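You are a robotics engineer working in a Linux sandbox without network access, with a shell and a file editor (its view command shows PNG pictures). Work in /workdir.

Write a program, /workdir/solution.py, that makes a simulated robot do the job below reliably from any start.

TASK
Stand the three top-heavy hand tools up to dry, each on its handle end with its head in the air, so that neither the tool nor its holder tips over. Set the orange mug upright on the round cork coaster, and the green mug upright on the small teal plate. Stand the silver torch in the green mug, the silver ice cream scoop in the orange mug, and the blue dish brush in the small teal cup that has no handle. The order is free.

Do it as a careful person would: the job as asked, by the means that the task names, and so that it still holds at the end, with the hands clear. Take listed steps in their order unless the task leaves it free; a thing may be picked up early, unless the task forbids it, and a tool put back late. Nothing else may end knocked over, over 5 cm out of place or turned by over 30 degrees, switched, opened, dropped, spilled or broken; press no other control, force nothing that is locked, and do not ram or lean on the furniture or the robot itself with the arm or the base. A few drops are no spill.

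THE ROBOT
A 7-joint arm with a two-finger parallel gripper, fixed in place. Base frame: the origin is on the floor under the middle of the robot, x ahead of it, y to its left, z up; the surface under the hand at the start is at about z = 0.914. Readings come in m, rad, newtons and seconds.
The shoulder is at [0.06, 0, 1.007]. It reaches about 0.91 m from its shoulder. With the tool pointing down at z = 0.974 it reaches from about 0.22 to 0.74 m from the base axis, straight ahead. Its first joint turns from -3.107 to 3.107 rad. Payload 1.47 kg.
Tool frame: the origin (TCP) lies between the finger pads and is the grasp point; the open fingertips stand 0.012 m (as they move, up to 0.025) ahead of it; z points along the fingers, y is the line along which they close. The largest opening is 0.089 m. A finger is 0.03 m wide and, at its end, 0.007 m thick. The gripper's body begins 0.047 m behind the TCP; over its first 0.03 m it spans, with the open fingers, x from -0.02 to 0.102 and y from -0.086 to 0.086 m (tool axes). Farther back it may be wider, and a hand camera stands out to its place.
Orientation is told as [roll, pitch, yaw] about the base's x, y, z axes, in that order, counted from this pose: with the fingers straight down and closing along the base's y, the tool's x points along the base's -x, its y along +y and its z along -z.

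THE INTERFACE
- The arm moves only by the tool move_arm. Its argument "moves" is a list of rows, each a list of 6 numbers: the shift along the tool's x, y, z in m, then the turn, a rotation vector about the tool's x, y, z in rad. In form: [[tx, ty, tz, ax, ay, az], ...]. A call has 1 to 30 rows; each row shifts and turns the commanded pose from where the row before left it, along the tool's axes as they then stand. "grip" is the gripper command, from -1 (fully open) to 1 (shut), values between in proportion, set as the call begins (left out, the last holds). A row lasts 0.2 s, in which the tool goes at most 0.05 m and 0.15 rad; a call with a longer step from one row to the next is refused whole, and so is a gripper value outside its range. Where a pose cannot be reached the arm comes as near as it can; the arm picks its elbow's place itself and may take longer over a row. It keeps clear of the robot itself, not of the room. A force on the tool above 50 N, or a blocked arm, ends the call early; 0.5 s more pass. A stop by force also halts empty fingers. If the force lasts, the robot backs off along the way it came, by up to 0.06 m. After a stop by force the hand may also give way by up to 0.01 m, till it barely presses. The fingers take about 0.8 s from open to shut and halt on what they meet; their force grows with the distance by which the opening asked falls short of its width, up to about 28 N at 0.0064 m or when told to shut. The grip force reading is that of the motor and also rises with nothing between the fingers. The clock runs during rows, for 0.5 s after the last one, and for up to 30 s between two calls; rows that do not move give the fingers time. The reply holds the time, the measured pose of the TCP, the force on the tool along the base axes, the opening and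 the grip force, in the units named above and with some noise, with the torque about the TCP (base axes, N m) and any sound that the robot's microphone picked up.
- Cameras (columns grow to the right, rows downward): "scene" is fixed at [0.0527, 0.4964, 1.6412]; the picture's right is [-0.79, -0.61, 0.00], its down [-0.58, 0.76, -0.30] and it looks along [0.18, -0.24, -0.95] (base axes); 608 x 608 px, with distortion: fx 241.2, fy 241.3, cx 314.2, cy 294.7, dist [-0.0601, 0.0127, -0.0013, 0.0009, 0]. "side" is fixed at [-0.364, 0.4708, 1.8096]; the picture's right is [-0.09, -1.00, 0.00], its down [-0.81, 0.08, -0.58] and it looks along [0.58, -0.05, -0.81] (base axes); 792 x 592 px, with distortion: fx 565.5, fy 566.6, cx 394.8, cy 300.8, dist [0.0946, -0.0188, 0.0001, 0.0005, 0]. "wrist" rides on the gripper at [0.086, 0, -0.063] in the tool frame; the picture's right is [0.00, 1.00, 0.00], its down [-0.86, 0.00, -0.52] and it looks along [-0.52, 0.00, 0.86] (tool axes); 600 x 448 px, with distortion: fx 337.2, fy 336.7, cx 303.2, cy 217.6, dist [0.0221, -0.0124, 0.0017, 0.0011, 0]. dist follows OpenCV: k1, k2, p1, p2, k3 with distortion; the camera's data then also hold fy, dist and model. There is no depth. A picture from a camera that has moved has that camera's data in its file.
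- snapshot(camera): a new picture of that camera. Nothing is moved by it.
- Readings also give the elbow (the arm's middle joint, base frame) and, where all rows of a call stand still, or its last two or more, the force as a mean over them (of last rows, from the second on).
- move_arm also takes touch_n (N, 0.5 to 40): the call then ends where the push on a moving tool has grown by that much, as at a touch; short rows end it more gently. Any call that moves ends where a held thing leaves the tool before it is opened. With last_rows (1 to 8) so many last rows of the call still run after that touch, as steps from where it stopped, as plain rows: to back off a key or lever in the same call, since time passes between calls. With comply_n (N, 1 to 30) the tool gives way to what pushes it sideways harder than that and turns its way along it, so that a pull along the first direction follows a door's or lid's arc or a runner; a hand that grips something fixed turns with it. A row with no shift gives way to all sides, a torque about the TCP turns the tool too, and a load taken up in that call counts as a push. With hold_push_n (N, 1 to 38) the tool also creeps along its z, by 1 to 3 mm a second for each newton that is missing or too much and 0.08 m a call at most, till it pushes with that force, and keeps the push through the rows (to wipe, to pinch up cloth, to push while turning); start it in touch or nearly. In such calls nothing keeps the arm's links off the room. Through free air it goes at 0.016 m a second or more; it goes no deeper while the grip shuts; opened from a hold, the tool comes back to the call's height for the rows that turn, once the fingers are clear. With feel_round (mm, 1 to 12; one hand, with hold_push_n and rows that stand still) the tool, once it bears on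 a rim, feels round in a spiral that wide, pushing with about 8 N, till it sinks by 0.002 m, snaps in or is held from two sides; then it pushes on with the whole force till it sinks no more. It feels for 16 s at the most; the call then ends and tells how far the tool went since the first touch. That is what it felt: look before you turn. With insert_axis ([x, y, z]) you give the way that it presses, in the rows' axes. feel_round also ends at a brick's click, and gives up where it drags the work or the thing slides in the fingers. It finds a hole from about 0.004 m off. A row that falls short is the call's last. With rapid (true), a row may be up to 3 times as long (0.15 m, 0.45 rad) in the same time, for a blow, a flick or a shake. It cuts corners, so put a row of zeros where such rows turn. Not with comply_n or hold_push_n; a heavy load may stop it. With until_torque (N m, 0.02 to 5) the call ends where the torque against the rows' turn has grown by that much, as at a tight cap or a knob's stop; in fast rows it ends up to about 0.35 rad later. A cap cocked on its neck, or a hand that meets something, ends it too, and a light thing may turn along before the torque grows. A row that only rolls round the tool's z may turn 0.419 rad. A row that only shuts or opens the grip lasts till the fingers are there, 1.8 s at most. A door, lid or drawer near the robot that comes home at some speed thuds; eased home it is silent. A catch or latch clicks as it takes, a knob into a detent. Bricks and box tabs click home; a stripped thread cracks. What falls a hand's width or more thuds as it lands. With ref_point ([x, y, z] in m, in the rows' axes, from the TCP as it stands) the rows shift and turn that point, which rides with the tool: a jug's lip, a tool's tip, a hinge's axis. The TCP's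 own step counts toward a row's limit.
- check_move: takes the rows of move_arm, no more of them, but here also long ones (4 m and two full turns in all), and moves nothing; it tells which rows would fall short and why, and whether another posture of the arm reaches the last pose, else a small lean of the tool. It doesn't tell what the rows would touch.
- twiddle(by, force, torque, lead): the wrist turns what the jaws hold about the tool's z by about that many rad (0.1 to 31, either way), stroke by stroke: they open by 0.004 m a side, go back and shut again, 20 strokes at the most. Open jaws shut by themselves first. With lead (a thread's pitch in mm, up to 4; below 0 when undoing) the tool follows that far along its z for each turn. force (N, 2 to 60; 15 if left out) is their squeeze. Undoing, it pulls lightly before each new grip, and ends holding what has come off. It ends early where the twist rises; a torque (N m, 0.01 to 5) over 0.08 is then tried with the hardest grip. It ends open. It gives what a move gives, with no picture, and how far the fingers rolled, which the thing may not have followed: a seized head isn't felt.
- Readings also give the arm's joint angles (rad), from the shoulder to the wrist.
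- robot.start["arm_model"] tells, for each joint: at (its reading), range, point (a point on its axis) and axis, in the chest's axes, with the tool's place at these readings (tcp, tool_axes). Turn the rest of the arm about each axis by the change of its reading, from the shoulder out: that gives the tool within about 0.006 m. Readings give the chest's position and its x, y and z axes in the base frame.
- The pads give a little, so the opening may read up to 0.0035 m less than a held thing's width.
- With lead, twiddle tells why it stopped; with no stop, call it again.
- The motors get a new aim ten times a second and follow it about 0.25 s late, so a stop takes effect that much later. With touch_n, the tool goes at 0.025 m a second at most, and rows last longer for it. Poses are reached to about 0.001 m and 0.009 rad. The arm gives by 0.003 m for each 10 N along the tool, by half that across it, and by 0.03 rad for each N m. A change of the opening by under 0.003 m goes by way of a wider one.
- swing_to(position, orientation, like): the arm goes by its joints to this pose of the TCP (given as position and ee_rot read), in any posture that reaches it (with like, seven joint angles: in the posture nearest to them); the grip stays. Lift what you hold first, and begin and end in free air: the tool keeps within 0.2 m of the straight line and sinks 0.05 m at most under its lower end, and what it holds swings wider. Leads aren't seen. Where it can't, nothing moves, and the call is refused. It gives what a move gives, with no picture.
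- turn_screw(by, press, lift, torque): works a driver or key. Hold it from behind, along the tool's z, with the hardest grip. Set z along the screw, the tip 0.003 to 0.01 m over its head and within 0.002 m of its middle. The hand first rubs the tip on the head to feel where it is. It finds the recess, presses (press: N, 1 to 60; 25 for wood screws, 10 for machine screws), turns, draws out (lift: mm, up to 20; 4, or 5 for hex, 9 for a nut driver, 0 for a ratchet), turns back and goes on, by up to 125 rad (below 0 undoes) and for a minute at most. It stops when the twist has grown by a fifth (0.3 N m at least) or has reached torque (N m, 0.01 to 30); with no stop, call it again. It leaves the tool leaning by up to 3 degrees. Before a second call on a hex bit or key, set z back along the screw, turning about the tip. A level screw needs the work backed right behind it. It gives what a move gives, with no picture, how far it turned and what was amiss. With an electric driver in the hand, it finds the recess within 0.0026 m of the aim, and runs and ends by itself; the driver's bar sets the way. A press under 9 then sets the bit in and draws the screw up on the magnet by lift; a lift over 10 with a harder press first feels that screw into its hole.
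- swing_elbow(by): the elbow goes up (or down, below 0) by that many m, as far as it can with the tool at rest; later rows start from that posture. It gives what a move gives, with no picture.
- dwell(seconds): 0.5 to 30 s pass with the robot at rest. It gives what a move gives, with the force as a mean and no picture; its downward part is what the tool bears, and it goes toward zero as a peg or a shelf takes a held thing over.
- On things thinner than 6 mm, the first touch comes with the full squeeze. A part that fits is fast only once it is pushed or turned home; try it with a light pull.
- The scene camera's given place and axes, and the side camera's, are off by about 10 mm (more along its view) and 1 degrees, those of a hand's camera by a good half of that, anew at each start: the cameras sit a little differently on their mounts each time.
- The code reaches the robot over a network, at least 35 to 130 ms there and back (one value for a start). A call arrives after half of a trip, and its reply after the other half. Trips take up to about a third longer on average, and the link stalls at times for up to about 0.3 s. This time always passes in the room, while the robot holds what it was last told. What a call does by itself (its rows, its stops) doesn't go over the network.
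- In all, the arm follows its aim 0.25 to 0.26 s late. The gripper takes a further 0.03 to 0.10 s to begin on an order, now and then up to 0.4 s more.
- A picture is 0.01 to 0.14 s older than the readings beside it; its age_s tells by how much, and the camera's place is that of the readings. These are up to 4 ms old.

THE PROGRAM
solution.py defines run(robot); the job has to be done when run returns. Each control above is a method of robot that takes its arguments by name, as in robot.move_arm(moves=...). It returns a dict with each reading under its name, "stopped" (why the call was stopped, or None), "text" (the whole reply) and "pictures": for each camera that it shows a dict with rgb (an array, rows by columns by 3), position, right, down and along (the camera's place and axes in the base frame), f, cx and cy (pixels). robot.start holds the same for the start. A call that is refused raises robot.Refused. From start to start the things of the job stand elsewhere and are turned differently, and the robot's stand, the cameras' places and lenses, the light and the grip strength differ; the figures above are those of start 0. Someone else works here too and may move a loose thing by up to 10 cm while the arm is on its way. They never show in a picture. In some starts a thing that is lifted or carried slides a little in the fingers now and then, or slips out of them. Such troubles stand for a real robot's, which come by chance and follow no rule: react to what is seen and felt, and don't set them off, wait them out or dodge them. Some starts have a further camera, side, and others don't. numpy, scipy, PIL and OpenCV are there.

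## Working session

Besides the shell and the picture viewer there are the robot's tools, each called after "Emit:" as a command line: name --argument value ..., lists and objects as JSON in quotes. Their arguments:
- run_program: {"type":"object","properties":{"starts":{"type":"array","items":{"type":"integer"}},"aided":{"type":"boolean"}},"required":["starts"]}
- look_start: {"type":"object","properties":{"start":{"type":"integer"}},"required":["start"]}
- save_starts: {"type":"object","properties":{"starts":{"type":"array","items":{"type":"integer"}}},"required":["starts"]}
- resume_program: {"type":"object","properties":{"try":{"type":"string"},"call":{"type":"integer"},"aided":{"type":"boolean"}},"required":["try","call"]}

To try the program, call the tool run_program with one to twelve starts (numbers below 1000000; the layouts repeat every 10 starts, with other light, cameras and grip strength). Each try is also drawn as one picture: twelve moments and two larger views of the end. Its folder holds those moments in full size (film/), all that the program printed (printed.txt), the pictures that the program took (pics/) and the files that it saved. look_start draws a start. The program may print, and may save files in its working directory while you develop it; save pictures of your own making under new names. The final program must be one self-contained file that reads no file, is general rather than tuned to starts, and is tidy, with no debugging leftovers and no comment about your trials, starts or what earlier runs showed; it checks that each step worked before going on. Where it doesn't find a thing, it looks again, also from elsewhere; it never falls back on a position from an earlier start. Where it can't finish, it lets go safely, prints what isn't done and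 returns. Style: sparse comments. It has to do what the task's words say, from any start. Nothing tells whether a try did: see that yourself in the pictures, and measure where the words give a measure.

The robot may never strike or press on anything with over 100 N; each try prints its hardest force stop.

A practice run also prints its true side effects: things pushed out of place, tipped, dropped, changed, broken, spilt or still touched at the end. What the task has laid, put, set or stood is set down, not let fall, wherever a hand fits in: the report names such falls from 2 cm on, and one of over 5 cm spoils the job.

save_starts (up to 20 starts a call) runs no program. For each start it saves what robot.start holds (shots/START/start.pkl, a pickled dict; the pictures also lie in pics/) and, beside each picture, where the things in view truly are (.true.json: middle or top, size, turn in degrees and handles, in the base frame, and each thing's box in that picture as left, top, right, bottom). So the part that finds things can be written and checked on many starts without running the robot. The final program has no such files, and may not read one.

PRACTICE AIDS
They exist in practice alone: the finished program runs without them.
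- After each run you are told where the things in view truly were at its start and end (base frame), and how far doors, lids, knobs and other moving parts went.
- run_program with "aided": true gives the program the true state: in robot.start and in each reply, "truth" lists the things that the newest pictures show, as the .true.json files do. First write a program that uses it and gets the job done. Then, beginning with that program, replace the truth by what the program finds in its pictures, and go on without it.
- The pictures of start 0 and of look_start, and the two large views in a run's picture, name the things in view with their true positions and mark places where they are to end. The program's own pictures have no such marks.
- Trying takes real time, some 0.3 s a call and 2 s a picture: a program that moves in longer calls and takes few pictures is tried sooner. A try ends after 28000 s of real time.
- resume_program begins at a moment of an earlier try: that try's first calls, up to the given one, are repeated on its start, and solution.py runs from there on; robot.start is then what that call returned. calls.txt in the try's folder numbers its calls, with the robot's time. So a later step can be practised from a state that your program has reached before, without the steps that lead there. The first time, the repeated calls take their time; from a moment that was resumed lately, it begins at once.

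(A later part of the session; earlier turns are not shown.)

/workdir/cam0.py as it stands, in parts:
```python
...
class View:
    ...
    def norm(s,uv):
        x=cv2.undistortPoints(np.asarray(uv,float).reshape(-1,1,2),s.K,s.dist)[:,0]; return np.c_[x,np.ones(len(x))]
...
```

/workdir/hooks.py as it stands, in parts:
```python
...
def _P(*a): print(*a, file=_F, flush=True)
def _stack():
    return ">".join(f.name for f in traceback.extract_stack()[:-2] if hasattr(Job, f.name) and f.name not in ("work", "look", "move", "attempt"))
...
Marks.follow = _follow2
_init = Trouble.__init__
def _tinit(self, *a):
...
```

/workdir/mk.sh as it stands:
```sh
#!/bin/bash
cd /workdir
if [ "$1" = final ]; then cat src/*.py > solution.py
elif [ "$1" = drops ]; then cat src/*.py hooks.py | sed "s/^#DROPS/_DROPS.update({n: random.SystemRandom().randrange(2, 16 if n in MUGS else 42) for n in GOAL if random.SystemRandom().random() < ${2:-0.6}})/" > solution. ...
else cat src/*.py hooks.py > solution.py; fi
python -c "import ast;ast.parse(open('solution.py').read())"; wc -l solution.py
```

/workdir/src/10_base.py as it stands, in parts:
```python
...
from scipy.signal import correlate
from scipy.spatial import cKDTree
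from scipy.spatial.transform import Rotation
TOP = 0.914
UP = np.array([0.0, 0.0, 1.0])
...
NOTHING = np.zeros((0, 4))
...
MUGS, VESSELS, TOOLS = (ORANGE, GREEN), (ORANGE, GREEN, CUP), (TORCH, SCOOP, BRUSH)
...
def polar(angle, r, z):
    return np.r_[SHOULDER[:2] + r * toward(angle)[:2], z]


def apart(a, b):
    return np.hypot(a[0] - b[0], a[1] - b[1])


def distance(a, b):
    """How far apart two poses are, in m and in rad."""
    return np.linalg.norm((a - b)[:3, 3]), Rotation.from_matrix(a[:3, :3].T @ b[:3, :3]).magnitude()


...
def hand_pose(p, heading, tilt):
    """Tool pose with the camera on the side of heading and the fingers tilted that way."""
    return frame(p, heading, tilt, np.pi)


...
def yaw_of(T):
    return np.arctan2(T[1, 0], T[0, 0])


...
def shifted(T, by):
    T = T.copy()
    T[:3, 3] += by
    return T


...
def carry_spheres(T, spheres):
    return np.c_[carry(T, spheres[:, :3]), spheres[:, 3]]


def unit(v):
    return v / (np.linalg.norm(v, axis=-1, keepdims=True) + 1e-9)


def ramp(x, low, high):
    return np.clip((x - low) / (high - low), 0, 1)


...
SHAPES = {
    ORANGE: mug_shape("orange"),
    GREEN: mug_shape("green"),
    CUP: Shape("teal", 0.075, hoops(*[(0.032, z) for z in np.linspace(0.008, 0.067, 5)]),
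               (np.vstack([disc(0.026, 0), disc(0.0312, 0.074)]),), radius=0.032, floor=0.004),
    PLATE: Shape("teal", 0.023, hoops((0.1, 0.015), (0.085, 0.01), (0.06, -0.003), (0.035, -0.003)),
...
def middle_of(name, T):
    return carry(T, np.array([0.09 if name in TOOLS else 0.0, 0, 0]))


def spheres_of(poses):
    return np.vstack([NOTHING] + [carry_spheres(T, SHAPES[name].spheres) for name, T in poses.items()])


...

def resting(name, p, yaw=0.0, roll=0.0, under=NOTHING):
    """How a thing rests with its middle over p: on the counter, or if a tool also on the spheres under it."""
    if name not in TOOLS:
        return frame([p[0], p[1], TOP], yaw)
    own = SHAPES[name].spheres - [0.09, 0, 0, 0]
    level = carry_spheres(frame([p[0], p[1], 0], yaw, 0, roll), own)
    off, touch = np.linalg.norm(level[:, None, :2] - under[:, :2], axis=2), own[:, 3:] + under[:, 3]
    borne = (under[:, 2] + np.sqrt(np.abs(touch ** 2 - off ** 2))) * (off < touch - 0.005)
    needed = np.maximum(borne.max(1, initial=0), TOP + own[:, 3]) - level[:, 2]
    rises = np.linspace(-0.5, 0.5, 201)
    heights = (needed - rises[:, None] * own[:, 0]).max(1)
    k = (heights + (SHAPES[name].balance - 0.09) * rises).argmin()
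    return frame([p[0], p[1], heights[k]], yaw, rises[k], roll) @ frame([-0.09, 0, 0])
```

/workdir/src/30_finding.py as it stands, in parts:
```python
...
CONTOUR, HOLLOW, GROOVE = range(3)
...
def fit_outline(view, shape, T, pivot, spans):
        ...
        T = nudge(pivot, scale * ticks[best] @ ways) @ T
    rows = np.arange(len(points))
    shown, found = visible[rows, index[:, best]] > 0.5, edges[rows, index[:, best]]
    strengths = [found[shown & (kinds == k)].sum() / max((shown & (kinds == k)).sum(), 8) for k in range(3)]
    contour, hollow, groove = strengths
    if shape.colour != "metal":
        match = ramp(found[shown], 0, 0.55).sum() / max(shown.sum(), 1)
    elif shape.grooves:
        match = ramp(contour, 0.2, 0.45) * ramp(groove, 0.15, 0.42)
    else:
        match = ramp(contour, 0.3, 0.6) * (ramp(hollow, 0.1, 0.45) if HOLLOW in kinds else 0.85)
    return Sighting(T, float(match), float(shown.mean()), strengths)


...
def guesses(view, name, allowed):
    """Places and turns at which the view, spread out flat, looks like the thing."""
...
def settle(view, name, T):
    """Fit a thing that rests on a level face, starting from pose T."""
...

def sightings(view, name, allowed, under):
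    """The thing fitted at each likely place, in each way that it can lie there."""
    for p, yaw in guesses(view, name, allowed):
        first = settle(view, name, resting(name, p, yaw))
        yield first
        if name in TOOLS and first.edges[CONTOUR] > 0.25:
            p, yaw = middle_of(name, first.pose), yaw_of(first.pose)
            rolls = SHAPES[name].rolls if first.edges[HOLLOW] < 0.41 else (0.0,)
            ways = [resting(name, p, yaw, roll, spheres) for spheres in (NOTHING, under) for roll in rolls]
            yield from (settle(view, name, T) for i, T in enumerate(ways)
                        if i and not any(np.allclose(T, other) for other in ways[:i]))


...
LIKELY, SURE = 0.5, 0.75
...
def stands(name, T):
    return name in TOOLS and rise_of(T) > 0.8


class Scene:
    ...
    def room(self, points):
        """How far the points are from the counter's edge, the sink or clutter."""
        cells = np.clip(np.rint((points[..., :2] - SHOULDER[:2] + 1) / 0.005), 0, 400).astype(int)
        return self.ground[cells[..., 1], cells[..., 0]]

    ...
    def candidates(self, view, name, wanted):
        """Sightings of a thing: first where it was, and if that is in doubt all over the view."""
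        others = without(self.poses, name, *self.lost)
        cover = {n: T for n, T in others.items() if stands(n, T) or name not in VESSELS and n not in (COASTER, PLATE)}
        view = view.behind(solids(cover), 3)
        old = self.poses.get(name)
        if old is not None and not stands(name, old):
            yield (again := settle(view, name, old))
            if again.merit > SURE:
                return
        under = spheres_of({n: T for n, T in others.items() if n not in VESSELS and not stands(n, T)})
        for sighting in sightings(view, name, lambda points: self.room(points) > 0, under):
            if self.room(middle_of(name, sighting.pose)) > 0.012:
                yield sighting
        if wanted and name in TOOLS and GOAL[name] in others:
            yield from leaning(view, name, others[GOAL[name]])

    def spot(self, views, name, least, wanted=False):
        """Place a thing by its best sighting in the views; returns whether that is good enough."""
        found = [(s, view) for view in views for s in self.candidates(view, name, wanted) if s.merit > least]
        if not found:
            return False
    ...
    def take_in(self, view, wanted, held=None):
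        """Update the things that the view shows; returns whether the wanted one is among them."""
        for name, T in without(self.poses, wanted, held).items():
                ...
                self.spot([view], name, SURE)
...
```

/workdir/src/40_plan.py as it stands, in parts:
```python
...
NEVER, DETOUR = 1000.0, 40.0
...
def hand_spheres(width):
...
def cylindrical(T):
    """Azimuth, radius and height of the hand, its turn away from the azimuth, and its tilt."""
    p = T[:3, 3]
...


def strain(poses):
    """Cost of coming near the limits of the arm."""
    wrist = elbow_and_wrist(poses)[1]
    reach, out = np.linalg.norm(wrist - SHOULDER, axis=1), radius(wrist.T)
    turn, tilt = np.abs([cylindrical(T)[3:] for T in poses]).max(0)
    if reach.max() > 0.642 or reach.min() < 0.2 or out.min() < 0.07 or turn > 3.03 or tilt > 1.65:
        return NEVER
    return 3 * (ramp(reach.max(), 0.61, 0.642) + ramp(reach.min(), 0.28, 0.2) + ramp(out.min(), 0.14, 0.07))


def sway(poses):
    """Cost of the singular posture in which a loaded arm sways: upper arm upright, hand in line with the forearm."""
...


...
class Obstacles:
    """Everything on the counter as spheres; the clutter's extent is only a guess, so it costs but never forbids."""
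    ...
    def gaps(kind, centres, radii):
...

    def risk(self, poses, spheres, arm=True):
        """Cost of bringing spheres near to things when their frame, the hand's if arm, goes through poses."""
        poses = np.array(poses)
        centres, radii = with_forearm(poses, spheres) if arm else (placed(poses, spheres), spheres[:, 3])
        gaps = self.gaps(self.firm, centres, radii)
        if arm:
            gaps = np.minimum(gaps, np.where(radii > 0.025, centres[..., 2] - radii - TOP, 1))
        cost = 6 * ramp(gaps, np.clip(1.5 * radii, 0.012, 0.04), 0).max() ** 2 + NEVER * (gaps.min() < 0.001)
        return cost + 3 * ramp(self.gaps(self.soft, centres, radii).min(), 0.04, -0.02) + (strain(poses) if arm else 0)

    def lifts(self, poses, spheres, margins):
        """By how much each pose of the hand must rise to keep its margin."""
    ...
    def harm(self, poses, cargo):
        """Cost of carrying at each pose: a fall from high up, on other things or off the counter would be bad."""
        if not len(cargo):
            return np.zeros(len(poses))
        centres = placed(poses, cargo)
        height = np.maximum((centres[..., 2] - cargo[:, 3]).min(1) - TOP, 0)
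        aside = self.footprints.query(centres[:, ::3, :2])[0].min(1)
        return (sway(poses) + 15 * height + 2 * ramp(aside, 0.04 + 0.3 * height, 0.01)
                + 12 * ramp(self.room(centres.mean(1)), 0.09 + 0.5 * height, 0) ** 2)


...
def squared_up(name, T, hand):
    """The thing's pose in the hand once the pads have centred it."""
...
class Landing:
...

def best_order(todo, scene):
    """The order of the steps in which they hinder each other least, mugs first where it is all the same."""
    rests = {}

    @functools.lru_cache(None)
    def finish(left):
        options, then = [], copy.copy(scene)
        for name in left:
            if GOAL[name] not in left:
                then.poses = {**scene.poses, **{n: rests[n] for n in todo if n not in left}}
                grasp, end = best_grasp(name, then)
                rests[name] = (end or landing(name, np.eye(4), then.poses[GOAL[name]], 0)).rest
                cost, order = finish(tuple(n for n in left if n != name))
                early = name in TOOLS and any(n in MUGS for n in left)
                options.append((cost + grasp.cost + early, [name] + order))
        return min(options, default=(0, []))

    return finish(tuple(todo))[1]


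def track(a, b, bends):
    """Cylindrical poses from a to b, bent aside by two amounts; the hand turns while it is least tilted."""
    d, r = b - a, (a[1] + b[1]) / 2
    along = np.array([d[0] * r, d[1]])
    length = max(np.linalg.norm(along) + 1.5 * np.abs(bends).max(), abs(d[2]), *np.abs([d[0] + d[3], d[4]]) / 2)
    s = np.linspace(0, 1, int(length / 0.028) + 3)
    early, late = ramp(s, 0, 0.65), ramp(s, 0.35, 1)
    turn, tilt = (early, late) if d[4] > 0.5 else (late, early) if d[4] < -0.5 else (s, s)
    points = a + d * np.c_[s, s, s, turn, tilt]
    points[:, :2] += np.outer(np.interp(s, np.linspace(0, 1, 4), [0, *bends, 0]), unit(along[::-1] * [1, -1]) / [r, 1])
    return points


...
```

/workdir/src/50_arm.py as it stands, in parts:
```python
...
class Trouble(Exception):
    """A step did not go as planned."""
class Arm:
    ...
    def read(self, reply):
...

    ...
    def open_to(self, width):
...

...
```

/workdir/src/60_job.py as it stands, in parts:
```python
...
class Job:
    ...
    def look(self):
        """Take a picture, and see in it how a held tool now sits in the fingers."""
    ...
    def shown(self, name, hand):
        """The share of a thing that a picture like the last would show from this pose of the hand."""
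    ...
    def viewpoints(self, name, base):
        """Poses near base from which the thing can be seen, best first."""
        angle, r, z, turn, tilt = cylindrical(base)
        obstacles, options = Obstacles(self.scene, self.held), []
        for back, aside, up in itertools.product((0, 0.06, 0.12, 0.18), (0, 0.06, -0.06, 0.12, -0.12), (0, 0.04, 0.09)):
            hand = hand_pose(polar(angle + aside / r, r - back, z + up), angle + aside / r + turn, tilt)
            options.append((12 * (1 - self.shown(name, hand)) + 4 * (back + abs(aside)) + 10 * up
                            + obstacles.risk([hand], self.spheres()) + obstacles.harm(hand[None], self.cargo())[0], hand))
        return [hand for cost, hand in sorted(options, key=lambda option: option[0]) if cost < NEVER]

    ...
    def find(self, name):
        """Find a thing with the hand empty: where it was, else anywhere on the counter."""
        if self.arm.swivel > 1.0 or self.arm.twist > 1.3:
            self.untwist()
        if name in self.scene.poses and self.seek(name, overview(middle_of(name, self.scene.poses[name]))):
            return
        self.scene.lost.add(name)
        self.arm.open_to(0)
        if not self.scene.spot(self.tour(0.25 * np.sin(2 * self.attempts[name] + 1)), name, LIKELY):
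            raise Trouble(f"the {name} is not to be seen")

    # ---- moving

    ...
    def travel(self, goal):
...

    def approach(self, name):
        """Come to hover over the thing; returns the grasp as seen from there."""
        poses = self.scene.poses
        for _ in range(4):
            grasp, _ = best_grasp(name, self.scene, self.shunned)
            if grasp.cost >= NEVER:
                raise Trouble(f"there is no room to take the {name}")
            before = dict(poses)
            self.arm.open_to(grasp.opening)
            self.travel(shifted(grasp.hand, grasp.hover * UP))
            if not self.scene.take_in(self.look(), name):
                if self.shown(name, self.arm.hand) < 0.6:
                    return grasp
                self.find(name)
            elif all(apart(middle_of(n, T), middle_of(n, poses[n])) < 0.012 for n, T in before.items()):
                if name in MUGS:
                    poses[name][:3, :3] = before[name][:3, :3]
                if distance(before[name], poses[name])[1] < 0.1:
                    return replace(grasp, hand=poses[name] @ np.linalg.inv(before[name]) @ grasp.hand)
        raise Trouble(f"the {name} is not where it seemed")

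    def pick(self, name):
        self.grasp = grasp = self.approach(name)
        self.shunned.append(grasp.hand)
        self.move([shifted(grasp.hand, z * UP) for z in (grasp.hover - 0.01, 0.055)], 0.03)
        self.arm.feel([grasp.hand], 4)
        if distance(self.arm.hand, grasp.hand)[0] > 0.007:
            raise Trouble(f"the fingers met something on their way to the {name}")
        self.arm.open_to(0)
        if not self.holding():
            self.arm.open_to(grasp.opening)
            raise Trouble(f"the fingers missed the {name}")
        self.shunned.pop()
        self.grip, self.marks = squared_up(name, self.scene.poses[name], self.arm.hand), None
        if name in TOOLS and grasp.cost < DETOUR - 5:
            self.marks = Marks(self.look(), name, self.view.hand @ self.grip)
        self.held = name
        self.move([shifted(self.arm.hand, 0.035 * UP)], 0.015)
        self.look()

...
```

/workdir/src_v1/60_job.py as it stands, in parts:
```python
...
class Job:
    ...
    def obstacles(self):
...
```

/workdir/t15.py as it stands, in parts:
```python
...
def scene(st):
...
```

```bash
cd /workdir; python - <<'E'
import re
def sub(f,a,b):
    s=open(f).read(); assert s.count(a)==1,(f,a,s.count(a)); open(f,'w').write(s.replace(a,b))
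sub('src/10_base.py','def resting(name, p, yaw=0.0, roll=0.0, under=NOTHING):','def resting(name, p, yaw=0.0, roll=0.0, under=NOTHING, bias=0.0):')
sub('src/10_base.py','(SHAPES[name].balance - 0.09) * rises','(SHAPES[name].balance + bias - 0.09) * rises')
sub('src/30_finding.py','ramp(contour, 0.2, 0.45) * ramp(groove, 0.15, 0.42)','ramp(contour, 0.22, 0.44) * ramp(groove, 0.14, 0.35)')
sub('src/30_finding.py','''def sightings(view, name, allowed, under):
    """The thing fitted at each likely place, in each way that it can lie there."""
    for p, yaw in guesses(view, name, allowed):
        first = settle(view, name, resting(name, p, yaw))
        yield first
        if name in TOOLS and first.edges[CONTOUR] > 0.25:
            p, yaw = middle_of(name, first.pose), yaw_of(first.pose)
            rolls = SHAPES[name].rolls if first.edges[HOLLOW] < 0.41 else (0.0,)
            ways = [resting(name, p, yaw, roll, spheres) for spheres in (NOTHING, under) for roll in rolls]
            yield from (settle(view, name, T) for i, T in enumerate(ways)
                        if i and not any(np.allclose(T, other) for other in ways[:i]))
''','''def sightings(view, name, T, under):
    """The thing fitted near pose T, and if a tool also in the other ways that it can lie there."""
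    first = settle(view, name, T)
    yield first
    if name in TOOLS and first.edges[CONTOUR] > 0.22:
        p, yaw, tried = middle_of(name, first.pose), yaw_of(first.pose), [first.pose]
        for roll in SHAPES[name].rolls if first.edges[HOLLOW] < 0.41 else (0.0,):
            ways = [resting(name, p, yaw, roll)]
            if not np.allclose(ways[0], resting(name, p, yaw, roll, under)):
                ways += [resting(name, p, yaw, roll, under, bias) for bias in (-0.03, 0, 0.015)]
            for way in ways:
                if not any(np.less(distance(way, other), (0.003, 0.04)).all() for other in tried):
                    tried.append(way)
                    yield settle(view, name, way)
''')
sub('src/30_finding.py','''        old = self.poses.get(name)
        if old is not None and not stands(name, old):
            yield (again := settle(view, name, old))
            if again.merit > SURE:
                return
        under = spheres_of({n: T for n, T in others.items() if n not in VESSELS and not stands(n, T)})
        for sighting in sightings(view, name, lambda points: self.room(points) > 0, under):
            if self.room(middle_of(name, sighting.pose)) > 0.012:
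                yield sighting
''','''        under = spheres_of({n: T for n, T in others.items() if n not in VESSELS and not stands(n, T)})
        if name in self.poses and not stands(name, self.poses[name]):
            again = list(sightings(view, name, self.poses[name], under))
            yield from again
            if max(sighting.merit for sighting in again) > SURE:
                return
        for p, yaw in guesses(view, name, lambda points: self.room(points) > 0):
            for sighting in sightings(view, name, resting(name, p, yaw), under):
                if self.room(middle_of(name, sighting.pose)) > 0.012:
                    yield sighting
''')
sub('src/60_job.py','''            raise Trouble(f"the {name} is not to be seen")

    # ---- moving''','''            self.scene.poses.pop(name, None)
            raise Trouble(f"the {name} is not to be seen")

    # ---- moving''')
sub('src/60_job.py','''            before = dict(poses)
            self.arm.open_to(grasp.opening)
            self.travel(shifted(grasp.hand, grasp.hover * UP))
            if not self.scene.take_in(self.look(), name):
                if self.shown(name, self.arm.hand) < 0.6:
                    return grasp
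                self.find(name)
            elif all(apart(middle_of(n, T), middle_of(n, poses[n])) < 0.012 for n, T in before.items()):
                if name in MUGS:
                    poses[name][:3, :3] = before[name][:3, :3]
                if distance(before[name], poses[name])[1] < 0.1:
                    return replace(grasp, hand=poses[name] @ np.linalg.inv(before[name]) @ grasp.hand)
''','''            before = dict(poses)
            self.hover(grasp)
            if not self.scene.take_in(self.look(), name):
                self.find(name)
            if all(apart(middle_of(n, T), middle_of(n, poses[n])) < 0.012 for n, T in before.items()):
                if name in MUGS:
                    poses[name][:3, :3] = before[name][:3, :3]
                if distance(before[name], poses[name])[1] < 0.1:
                    return replace(grasp, hand=poses[name] @ np.linalg.inv(before[name]) @ grasp.hand)
''')
sub('src/60_job.py','''    def approach(self, name):''','''    def hover(self, grasp):
        above = shifted(grasp.hand, grasp.hover * UP)
        if abs(self.arm.width - grasp.opening) > 0.002:
            self.arm.open_to(grasp.opening)
        if distance(self.arm.hand, above)[0] > 0.03 or distance(self.arm.hand, above)[1] > 0.11:
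            self.travel(above)

    def approach(self, name):''')
sub('src/60_job.py','''        self.shunned.append(grasp.hand)
''','''        self.shunned.append(grasp.hand)
        self.hover(grasp)
''')
E
python t15.py 2>&1 | grep -v "^    \(torch\|ice\|dish\)" | cut -c1-150
```

```text
1 order 1.4s 
    green 0.0+0.0 d0.1 t0.70 o36 T0.0 route 8.7 st 0.0 n26 t 0.0 0.8 h 4 4 4 4 4 4 4 4 3 5 5 5 4
    orang 0.0+0.0 d0.1 t0.70 o36 T0.1 route 3.3 st 0.0 n11 t 0.0 0.3 h 4 4 4 4 4 4
2 order 4.5s 
    green 0.0+0.0 d-0.1 t0.70 o36 T-0.0 route 7.4 st 0.0 n23 t 0.0 1.4 h 3 3 3 3 3 3 3 3 5 5 3 4
    orang 0.0+0.0 d-0.1 t0.70 o36 T-0.1 route 2.6 st 0.0 n8 t 0.0 0.5 h 4 4 4 4
3 order 1.3s 
    green 1.0+0.0 d0.0 t0.70 o36 T0.1 route 7.6 st 0.0 n20 t 0.0 0.7 h 4 4 4 4 4 4 5 5 5 4
    orang 1.2+0.0 d0.1 t0.40 o36 T0.1 route 2.9 st 0.0 n9 t 0.0 0.4 h 4 4 4 4 4
4 order 1.5s 
    green 0.0+0.0 d0.0 t0.70 o36 T0.0 route 7.2 st 0.0 n23 t 0.0 0.8 h 3 3 3 3 3 3 3 3 5 5 3 4
    orang 0.0+0.0 d0.1 t0.70 o36 T0.1 route 3.1 st 0.0 n10 t 0.0 0.3 h 4 4 4 4 4
5 order 1.3s 
    orang 0.0+0.0 d0.1 t0.70 o36 T0.0 route 3.8 st 0.0 n15 t 0.0 0.6 h 3 3 3 3 3 3 3 4
    green 0.0+0.0 d-0.1 t0.70 o36 T-0.0 route 6.8 st 0.0 n24 t 0.0 1.0 h 4 4 4 4 4 4 4 4 5 5 5 4
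6 order 1.6s 
    green 0.0+0.0 d0.0 t0.70 o36 T0.0 route 15.5 st 0.0 n24 t 0.0 1.0 h 4 9 11 11 11 4 4 4 5 5 5 4
    orang 0.0+0.0 d0.1 t0.70 o36 T0.1 route 4.0 st 0.0 n15 t 0.0 0.4 h 4 4 4 4 4 4 4 4
7 order 1.8s 
    green 0.1+0.0 d0.1 t0.70 o36 T0.1 route 9.0 st 0.0 n29 t 0.0 0.9 h 4 4 4 4 4 4 4 4 4 4 4 5 5 4 4
    orang 0.0+0.0 d-0.1 t0.70 o36 T-0.1 route 2.5 st 0.0 n8 t 0.0 0.3 h 4 4 4 4
8 order 3.3s 
    green 0.0+0.0 d-0.0 t0.70 o36 T-0.1 route 12.5 st 0.0 n31 t 0.0 1.1 h 3 3 3 3 3 3 3 3 3 3 3 3 5 5 3 4
    orang 0.0+0.0 d-0.1 t0.70 o36 T-0.1 route 2.7 st 0.0 n8 t 0.0 0.4 h 4 4 4 4
9 order 2.2s 
    green 0.0+0.0 d-0.0 t0.70 o36 T-0.0 route 11.4 st 0.0 n32 t 0.0 1.3 h 3 3 3 3 3 3 3 3 3 3 3 3 5 5 5 4
    orang 0.0+0.0 d0.1 t0.70 o36 T0.1 route 2.6 st 0.0 n8 t 0.0 0.4 h 3 3 3 4
10 order 2.2s 
    green 0.0+0.0 d0.0 t0.70 o36 T0.0 route 10.7 st 0.0 n27 t 0.0 0.9 h 4 4 4 4 4 4 4 4 4 4 5 5 3 4
    orang 0.4+0.0 d-0.1 t0.70 o36 T-0.1 route 4.8 st 0.0 n20 t 0.0 0.7 h 3 3 3 3 3 3 3 3 3 4
```

View /workdir/v/a.png

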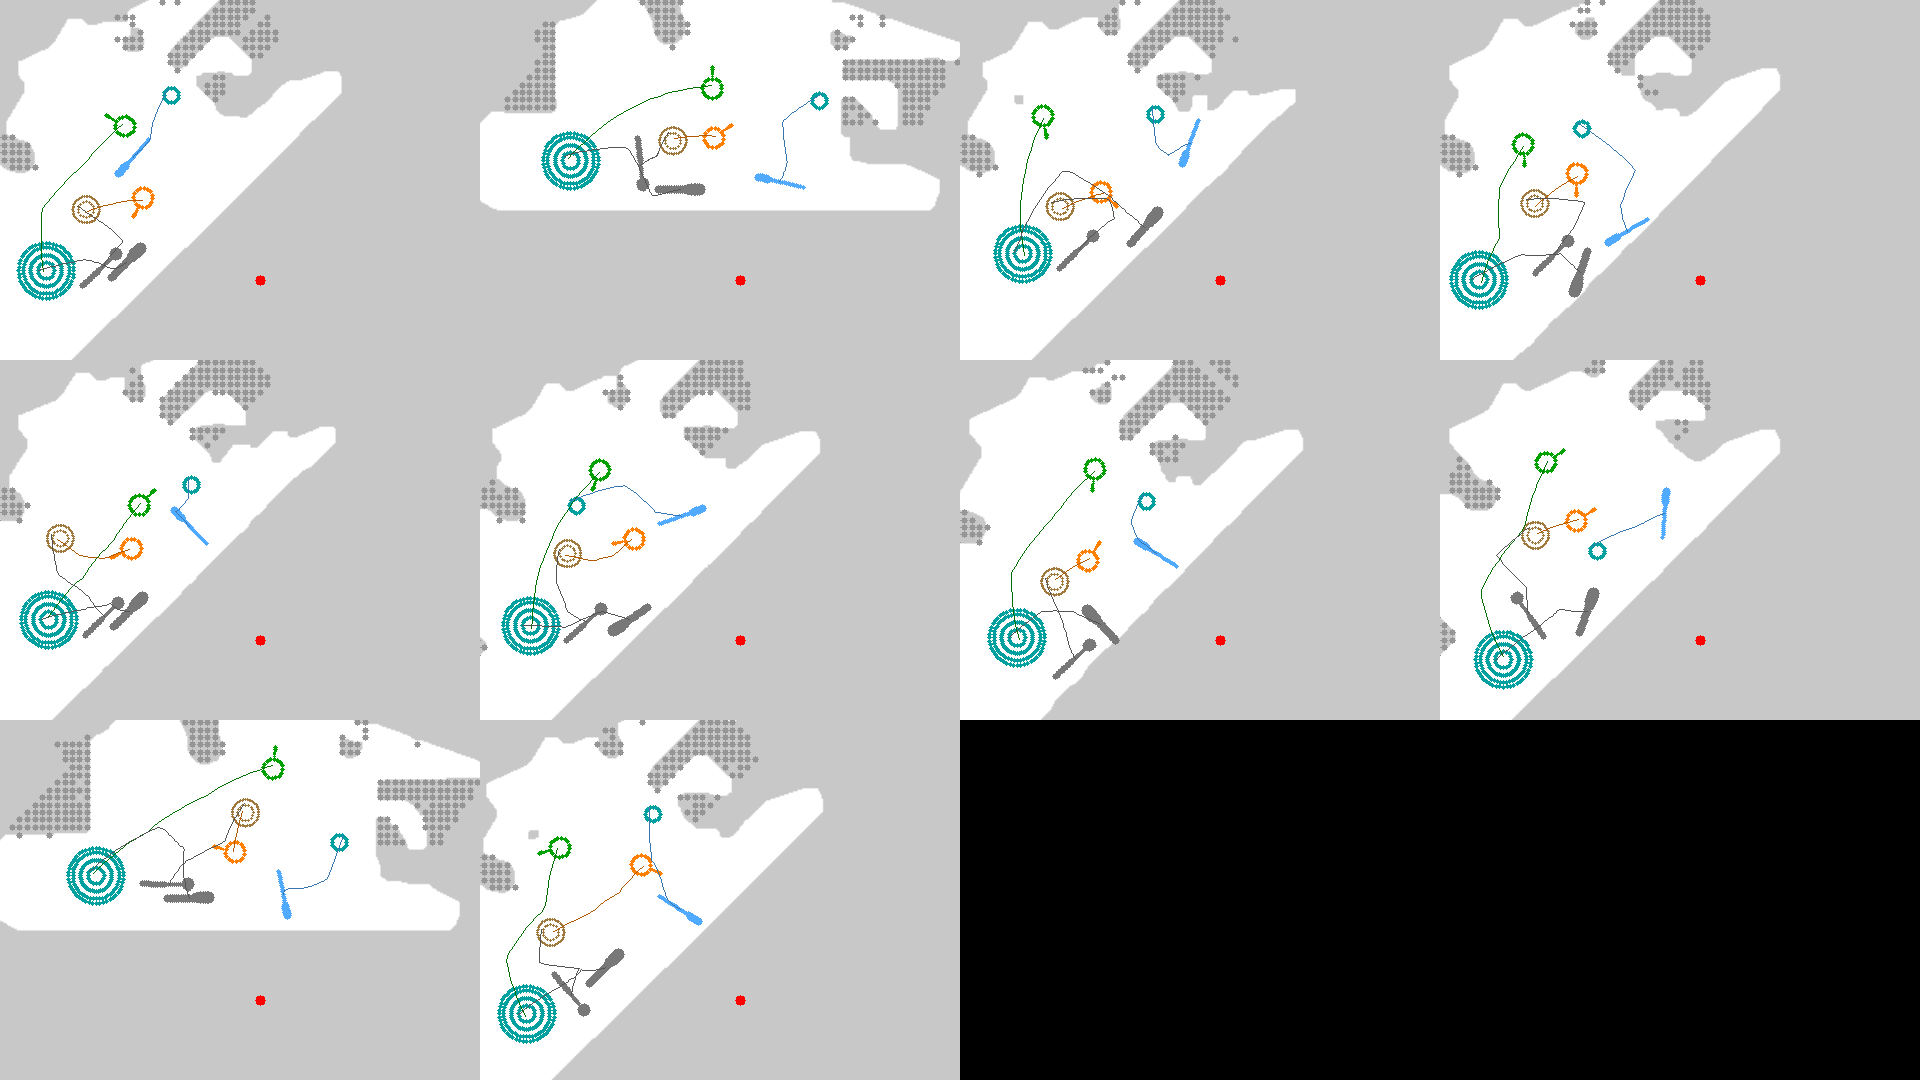

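```bash
cd /workdir; cp -r src src_v2; python - <<'E'
def sub(f,a,b):
    s=open(f).read(); assert s.count(a)==1,(f,a,s.count(a)); open(f,'w').write(s.replace(a,b))
f='src/40_plan.py'
sub('src/10_base.py','from scipy.spatial import cKDTree','from scipy.sparse import csgraph, csr_matrix\nfrom scipy.spatial import cKDTree')
sub(f,'''    turn, tilt = np.abs([cylindrical(T)[3:] for T in poses]).max(0)
    if reach.max() > 0.642 or reach.min() < 0.2 or out.min() < 0.07 or turn > 3.03 or tilt > 1.65:
        return NEVER
    return 3 * (ramp(reach.max(), 0.61, 0.642) + ramp(reach.min(), 0.28, 0.2) + ramp(out.min(), 0.14, 0.07))
''','''    turn, tilt = np.abs([cylindrical(T)[3:] for T in poses]).T
    beyond = (reach > 0.642) | (reach < 0.2) | (out < 0.07) | (turn > 3.03) | (tilt > 1.65)
    return NEVER * beyond + 3 * (ramp(reach, 0.61, 0.642) + ramp(reach, 0.28, 0.2) + ramp(out, 0.14, 0.07))
''')
sub(f,'''    def risk(self, poses, spheres, arm=True):
        """Cost of bringing spheres near to things when their frame, the hand's if arm, goes through poses."""
''','''    def risks(self, poses, spheres, arm=True):
        """Cost of bringing spheres near to things at each pose of their frame, which is the hand's if arm."""
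''')
sub(f,'''        cost = 6 * ramp(gaps, np.clip(1.5 * radii, 0.012, 0.04), 0).max() ** 2 + NEVER * (gaps.min() < 0.001)
        return cost + 3 * ramp(self.gaps(self.soft, centres, radii).min(), 0.04, -0.02) + (strain(poses) if arm else 0)
''','''        cost = 6 * ramp(gaps, np.clip(1.5 * radii, 0.012, 0.04), 0).max(1) ** 2 + NEVER * (gaps.min(1) < 0.001)
        return cost + 3 * ramp(self.gaps(self.soft, centres, radii).min(1), 0.04, -0.02) + (strain(poses) if arm else 0)

    def risk(self, poses, spheres, arm=True):
        return self.risks(poses, spheres, arm).max()
''')
sub(f,'''        return (sway(poses) + 15 * height + 2 * ramp(aside, 0.04 + 0.3 * height, 0.01)
''','''        return (sway(poses) + 10 * height + 4 * ramp(height, 0.055, 0.11) + 4 * ramp(aside, 0.04 + 0.3 * height, 0.01)
''')
s=open(f).read(); i=s.index('def track(a, b, bends):'); j=s.index('def best_order(')
order=s[j:i]
s=s[:j]+'''def lattice(a, b):
    """Cylindrical poses from a to b, and in rows beside that line; the hand turns while it is least tilted."""
    d, r = b - a, (a[1] + b[1]) / 2
    along = np.array([d[0] * r, d[1]])
    s = np.linspace(0, 1, int(max(np.linalg.norm(along), abs(d[2]), *np.abs([d[0] + d[3], d[4]]) / 4) / 0.025) + 3)
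    early, late = ramp(s, 0, 0.65), ramp(s, 0.35, 1)
    turn, tilt = (early, late) if d[4] > 0.5 else (late, early) if d[4] < -0.5 else (s, s)
    across = np.r_[unit(along[::-1] * [1, -1] + [1e-6, 0]) / [r, 1], 0, 0, 0]
    return (a + d * np.c_[s, s, s, turn, tilt])[:, None] + np.linspace(-0.2, 0.2, 17)[:, None] * across


def cheapest_path(places, tolls):
    """Indices into a grid of places, from the middle of its first row to the middle of its last."""
    pairs = cKDTree(np.argwhere(np.ones(places.shape[:2]))).query_pairs(1.5, output_type="ndarray").T
    first, places = places.shape[1] // 2, np.vstack(places)
    costs = (np.linalg.norm(places[pairs[0]] - places[pairs[1]], axis=1) + 1e-4) * tolls[pairs].mean(0)
    _, before = csgraph.dijkstra(csr_matrix((costs, pairs), (len(places),) * 2), False, first, True)
    path = [len(places) - 1 - first]
    while path[-1] != first:
        path.append(before[path[-1]])
    return path[::-1]


def best_route(start, goal, spheres, cargo, obstacles):
    """A way round the shoulder that keeps clear of everything; what is carried stays low over free counter."""
    a, b = cylindrical(start), cylindrical(goal)
    scale = np.array([(a[1] + b[1]) / 2, 1, 0, 0.1, 0.1])

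    def clear(points):
        poses = np.array([hand_pose(polar(*c[:3]), c[0] + c[3], c[4]) for c in points])
        out = np.minimum(*(np.linalg.norm((points - end) * scale, axis=1) for end in (a, b)))
        poses[:, 2, 3] += obstacles.lifts(poses, spheres, np.minimum(0.01 + 0.3 * out, 0.028 if len(cargo) else 0.045))
        return poses

    grid = lattice(a, b)
    grid[..., 2] = min(a[2], b[2]) if len(cargo) else np.maximum(grid[..., 2], TOP + 0.13)
    poses = clear(np.vstack(grid))
    tolls = 1 + obstacles.harm(poses, cargo) + 1.5 * obstacles.risks(poses, spheres)
    path = np.vstack(grid)[cheapest_path(grid * scale + poses[:, 2, 3].reshape(-1, 17, 1) * [0, 0, 1, 0, 0], tolls)]
    path[1:-1] = (path[:-2] + 2 * path[1:-1] + path[2:]) / 4
    poses = clear(path)
    ground = np.r_[0, np.cumsum(np.linalg.norm(np.diff(path * scale, axis=0), axis=1))]
    poses[[0, -1], 2, 3] = np.maximum(poses[[0, -1], 2, 3], (a[2], b[2]))
    poses[:, 2, 3] = (poses[:, 2, 3] - 1.2 * np.abs(ground - ground[:, None])).max(1)
    way = np.array([start, *poses, goal])
    steps = np.maximum(np.linalg.norm(np.diff(way[:, :3, 3], axis=0), axis=1), np.diff(ground, prepend=0, append=ground[-1]))
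    return 6 * steps @ (1 + obstacles.harm(way[1:], cargo)) + obstacles.risk(way[2:], spheres), list(way[1:])


def carrying_cost(name, grasp, end, scene):
    grip = squared_up(name, scene.poses[name], grasp.hand)
    cargo = carry_spheres(grip, SHAPES[name].spheres)
    return best_route(shifted(grasp.hand, 0.035 * UP), end.over @ np.linalg.inv(grip),
                      np.vstack([hand_spheres(grasp.width), cargo]), cargo, Obstacles(scene, name))[0]


'''+order.rstrip()+'\n'
open(f,'w').write(s)
sub(f,'''                cost, order = finish(tuple(n for n in left if n != name))
                early = name in TOOLS and any(n in MUGS for n in left)
                options.append((cost + grasp.cost + early, [name] + order))
''','''                cost = grasp.cost + (name in TOOLS and any(n in MUGS for n in left))
                if name in MUGS and end:
                    cost += 0.5 * min(carrying_cost(name, grasp, end, then), DETOUR)
                later, order = finish(tuple(n for n in left if n != name))
                options.append((cost + later, [name] + order))
''')
sub('src/60_job.py','obstacles.harm(hand[None], self.cargo())[0], hand))','0.7 * obstacles.harm(hand[None], self.cargo())[0], hand))')
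E
python t15.py 2>&1 | cut -c1-150
```

```text
1 order 4.1s 
    green 0.0+0.0 d0.1 t0.70 o36 T0.0 route 10.5 st 0.0 n26 t 0.0 0.3 h 4 4 4 4 4 4 4 4 4 5 5 5 4
    orang 0.0+0.0 d0.1 t0.70 o36 T0.1 route 4.6 st 0.0 n12 t 0.0 0.1 h 4 4 4 4 4 4
    dish  0.0+0.5 d1.5 t0.07 o51 T-0.0 route 8.9 st 4.6 n23 t 0.0 0.1 h 4 4 4 4 3 2 2 2 5 8 9 9
    torch 0.0+2.2 d-2.1 t0.07 o66 T-0.0 route 20.6 st 0.1 n27 t 0.1 0.2 h 3 5 5 5 5 6 4 6 6 7 10 13 13 12
    ice c 0.0+0.8 d-2.3 t0.07 o40 T0.0 route 13.1 st 0.0 n28 t 0.0 0.2 h 4 4 4 4 3 2 2 2 2 2 3 8 13 13
2 order 4.0s 
    green 0.0+0.0 d-0.1 t0.70 o36 T-0.0 route 8.9 st 0.0 n25 t 0.0 0.3 h 3 3 3 3 3 3 3 3 3 5 5 3 4
    orang 0.0+0.0 d-0.1 t0.70 o36 T-0.1 route 3.8 st 0.0 n9 t 0.0 0.1 h 4 4 4 4 4
    dish  0.0+0.8 d1.6 t0.07 o51 T0.0 route 11.0 st 2.7 n26 t 0.0 0.1 h 4 4 4 3 2 2 2 2 2 2 2 6 9
    ice c 0.5+1.5 d2.5 t-0.15 o40 T0.0 route 18.9 st 12.0 n36 t 0.2 0.2 h 4 4 4 4 5 5 2 2 2 2 2 2 2 2 2 7 13 13
    torch 0.0+2.2 d-2.0 t0.07 o66 T-0.0 route 16.4 st 0.0 n29 t 0.1 0.3 h 3 3 3 3 5 5 2 2 2 2 2 4 8 13 12
3 order 3.6s 
    green 0.8+0.0 d0.0 t0.70 o36 T0.1 route 9.2 st 0.0 n22 t 0.0 0.2 h 4 4 4 4 4 4 4 5 5 5 4
    orang 1.2+0.0 d0.1 t0.40 o36 T0.1 route 4.1 st 0.0 n10 t 0.0 0.1 h 4 4 4 4 4
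    dish  0.0+0.1 d2.5 t0.07 o51 T-0.0 route 11.3 st 3.4 n31 t 0.0 0.1 h 4 4 4 4 4 3 2 2 2 2 2 2 2 6 11 9
    torch 0.0+2.2 d-1.5 t0.07 o66 T0.0 route 15.8 st 0.0 n28 t 0.1 0.2 h 3 3 3 3 3 2 2 2 2 2 2 5 11 12
    ice c 0.0+0.8 d-2.1 t0.07 o40 T0.0 route 12.3 st 0.0 n27 t 0.0 0.2 h 4 4 4 4 3 2 2 2 2 2 4 10 13 13
4 order 3.5s 
    green 0.0+0.0 d0.0 t0.70 o36 T0.0 route 9.1 st 0.0 n23 t 0.0 0.2 h 3 3 3 3 3 3 3 3 5 5 3 4
    orang 0.0+0.0 d0.1 t0.70 o36 T0.1 route 4.3 st 0.0 n11 t 0.0 0.1 h 4 4 4 4 4 4
    dish  0.0+0.0 d1.0 t0.07 o51 T0.0 route 10.5 st 1.6 n23 t 0.0 0.1 h 4 4 4 3 2 2 2 2 2 3 9 9
    ice c 0.0+0.8 d-2.2 t0.07 o40 T-0.0 route 11.3 st 0.9 n26 t 0.1 0.2 h 4 4 4 4 3 2 2 2 2 4 7 13 13
    torch 0.0+2.2 d1.2 t0.07 o66 T0.0 route 13.6 st 0.0 n21 t 0.1 0.1 h 3 3 3 3 2 2 2 2 7 13 12
5 order 5.3s 
    orang 0.0+0.0 d0.1 t0.70 o36 T0.0 route 5.1 st 0.0 n13 t 0.0 0.2 h 3 3 3 3 3 3 4
    green 0.0+0.0 d-0.1 t0.70 o36 T-0.0 route 8.8 st 0.0 n23 t 0.0 0.4 h 4 4 4 4 4 4 4 4 5 5 4 4
    dish  0.7+0.0 d0.2 t0.07 o51 T-0.0 route 8.3 st 3.3 n16 t 0.0 0.1 h 4 4 4 5 6 7 9 9
    torch 0.0+2.2 d-2.0 t0.07 o66 T0.0 route 17.0 st 0.0 n32 t 0.2 0.3 h 3 5 5 3 3 3 3 3 2 2 2 2 4 7 11 12
    ice c 0.0+0.8 d-2.2 t0.07 o40 T-0.0 route 12.2 st 0.0 n23 t 0.1 0.2 h 4 4 4 4 2 2 2 3 7 10 13 13
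6 order 6.8s 
    orang 0.0+0.0 d0.1 t0.70 o36 T0.1 route 5.3 st 0.0 n13 t 0.0 0.1 h 4 4 4 4 4 4 4
    green 0.0+0.0 d0.0 t0.70 o36 T0.0 route 12.4 st 0.0 n29 t 0.0 0.3 h 4 4 4 4 4 4 4 4 4 4 4 5 5 4 4
    dish  0.0+0.0 d-1.6 t0.07 o51 T0.0 route 8.4 st 0.0 n25 t 0.0 0.1 h 4 4 4 4 3 2 2 2 2 3 7 9 9
    ice c 0.0+0.8 d-2.2 t0.07 o40 T0.0 route 12.8 st 0.0 n27 t 0.0 0.2 h 4 4 4 4 3 2 2 2 2 4 7 13 13 13
    torch 0.0+2.2 d0.7 t0.07 o66 T0.0 route 13.8 st 1.2 n20 t 0.1 0.1 h 3 3 3 2 2 2 2 7 13 12
7 order 4.0s 
    green 0.1+0.0 d0.1 t0.70 o36 T0.1 route 10.5 st 0.0 n29 t 0.0 0.3 h 4 4 4 4 4 4 4 4 4 4 4 5 5 4 4
    torch 0.0+2.2 d-0.6 t0.07 o66 T0.0 route 13.9 st 0.0 n20 t 0.1 0.1 h 3 3 3 2 2 2 2 7 13 12
    orang 0.0+0.0 d-0.1 t0.70 o36 T-0.1 route 3.8 st 0.0 n8 t 0.0 0.1 h 4 4 4 4
    dish  0.0+0.9 d0.3 t0.07 o51 T-0.0 route 7.4 st 0.0 n16 t 0.1 0.1 h 4 4 3 2 3 5 9 9
    ice c 0.0+0.8 d-2.5 t0.07 o40 T-0.0 route 13.9 st 6.0 n24 t 0.0 0.2 h 4 4 4 4 3 2 3 6 9 11 13 13
8 order 8.5s 
    green 0.0+0.0 d-0.0 t0.70 o36 T-0.1 route 13.8 st 0.0 n32 t 0.0 0.4 h 3 3 3 3 3 3 3 3 3 3 3 3 5 5 5 4
    orang 0.0+0.0 d-0.1 t0.70 o36 T-0.1 route 3.9 st 0.0 n9 t 0.0 0.1 h 4 4 4 4 4
    dish  0.5+1.9 d-0.3 t-0.15 o51 T-0.0 route 7.3 st 0.0 n16 t 0.2 0.1 h 4 4 3 2 2 3 7 9
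    torch 0.1+2.2 d-1.5 t0.07 o66 T0.0 route 16.5 st 0.0 n28 t 0.1 0.2 h 3 3 3 3 3 2 2 2 2 2 2 6 13 12
    ice c 0.0+2.1 d-0.8 t0.07 o40 T-0.3 route 11.8 st 4.8 n16 t 0.2 0.1 h 4 4 3 2 5 8 13 13
9 order 4.2s 
    green 0.0+0.0 d-0.0 t0.70 o36 T-0.0 route 12.7 st 0.0 n32 t 0.0 0.4 h 3 3 3 3 3 3 3 3 3 3 3 3 5 5 5 4
    orang 0.0+0.0 d0.1 t0.70 o36 T0.1 route 3.8 st 0.0 n9 t 0.0 0.1 h 3 3 3 3 4
    dish  0.0+0.0 d-2.7 t0.07 o51 T0.0 route 9.7 st 2.1 n28 t 0.0 0.1 h 4 4 4 4 4 3 2 2 2 2 2 2 6 9
    torch 0.0+2.2 d-2.0 t0.07 o66 T-0.0 route 18.1 st 0.0 n31 t 0.1 0.2 h 3 5 5 3 3 3 3 2 2 2 2 2 3 8 13 12
    ice c 0.0+0.8 d-2.2 t0.07 o40 T0.0 route 14.8 st 0.0 n24 t 0.1 0.1 h 4 4 4 3 2 2 2 2 2 7 13 13
10 order 7.1s 
    green 0.0+0.0 d0.0 t0.70 o36 T0.0 route 11.8 st 0.0 n27 t 0.0 0.3 h 4 4 4 4 4 4 4 4 4 4 5 5 4 4
    orang 0.4+0.0 d-0.1 t0.70 o36 T-0.1 route 5.9 st 0.0 n18 t 0.0 0.2 h 3 3 3 3 3 3 3 3 4
    dish  0.0+2.2 d-2.7 t0.07 o51 T-0.0 route 13.6 st 11.3 n29 t 0.2 0.2 h 4 4 4 4 4 3 2 2 2 2 2 2 5 9 9
    torch 0.0+2.2 d-2.0 t0.07 o66 T0.0 route 16.4 st 0.0 n28 t 0.2 0.3 h 3 3 3 3 5 4 2 2 4 4 2 7 13 12
    ice c 0.0+0.8 d2.3 t0.07 o40 T0.0 route 11.4 st 0.0 n33 t 0.1 0.3 h 4 4 4 4 4 3 2 2 2 2 2 2 4 6 10 13 13
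```

View /workdir/v/a.png

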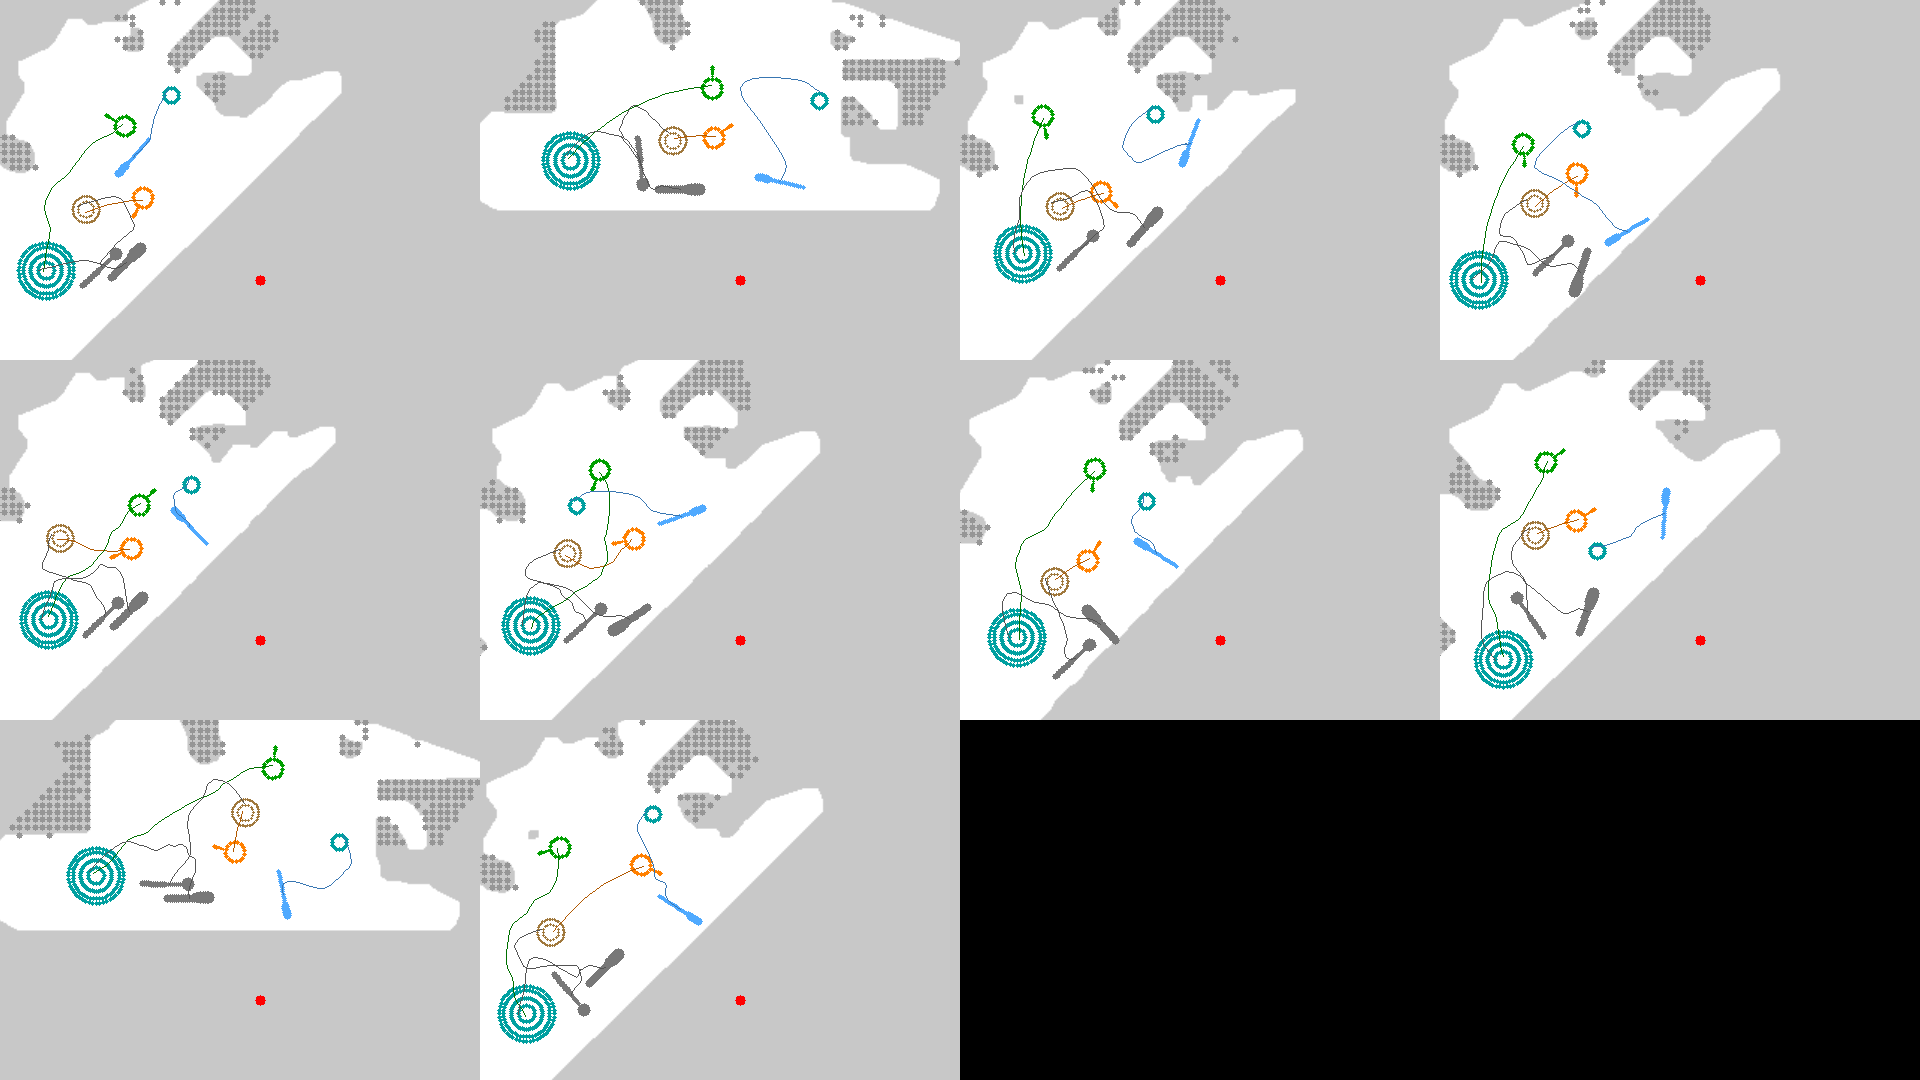

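```bash
cd /workdir; python - <<'E'
s=open('hooks.py').read()
s=s.replace('''_init = Trouble.__init__''','''_route = best_route
def best_route(start, goal, spheres, cargo, obstacles):
    cost, way = _route(start, goal, spheres, cargo, obstacles)
    if len(cargo) and _stack().endswith("travel"):
        low = [carry_spheres(h, cargo) for h in way]
        _P(f"   route {cost:.1f} sway {sway(np.array(way)).max():.0f} h", *[f"{100 * ((l[:, 2] - l[:, 3]).min() - TOP):.0f}" for l in low[::2]])
    return cost, way
_init = Trouble.__init__''')
open('hooks.py','w').write(s)
E
./mk.sh drops 0.6
```

```text
1728 solution.py
```

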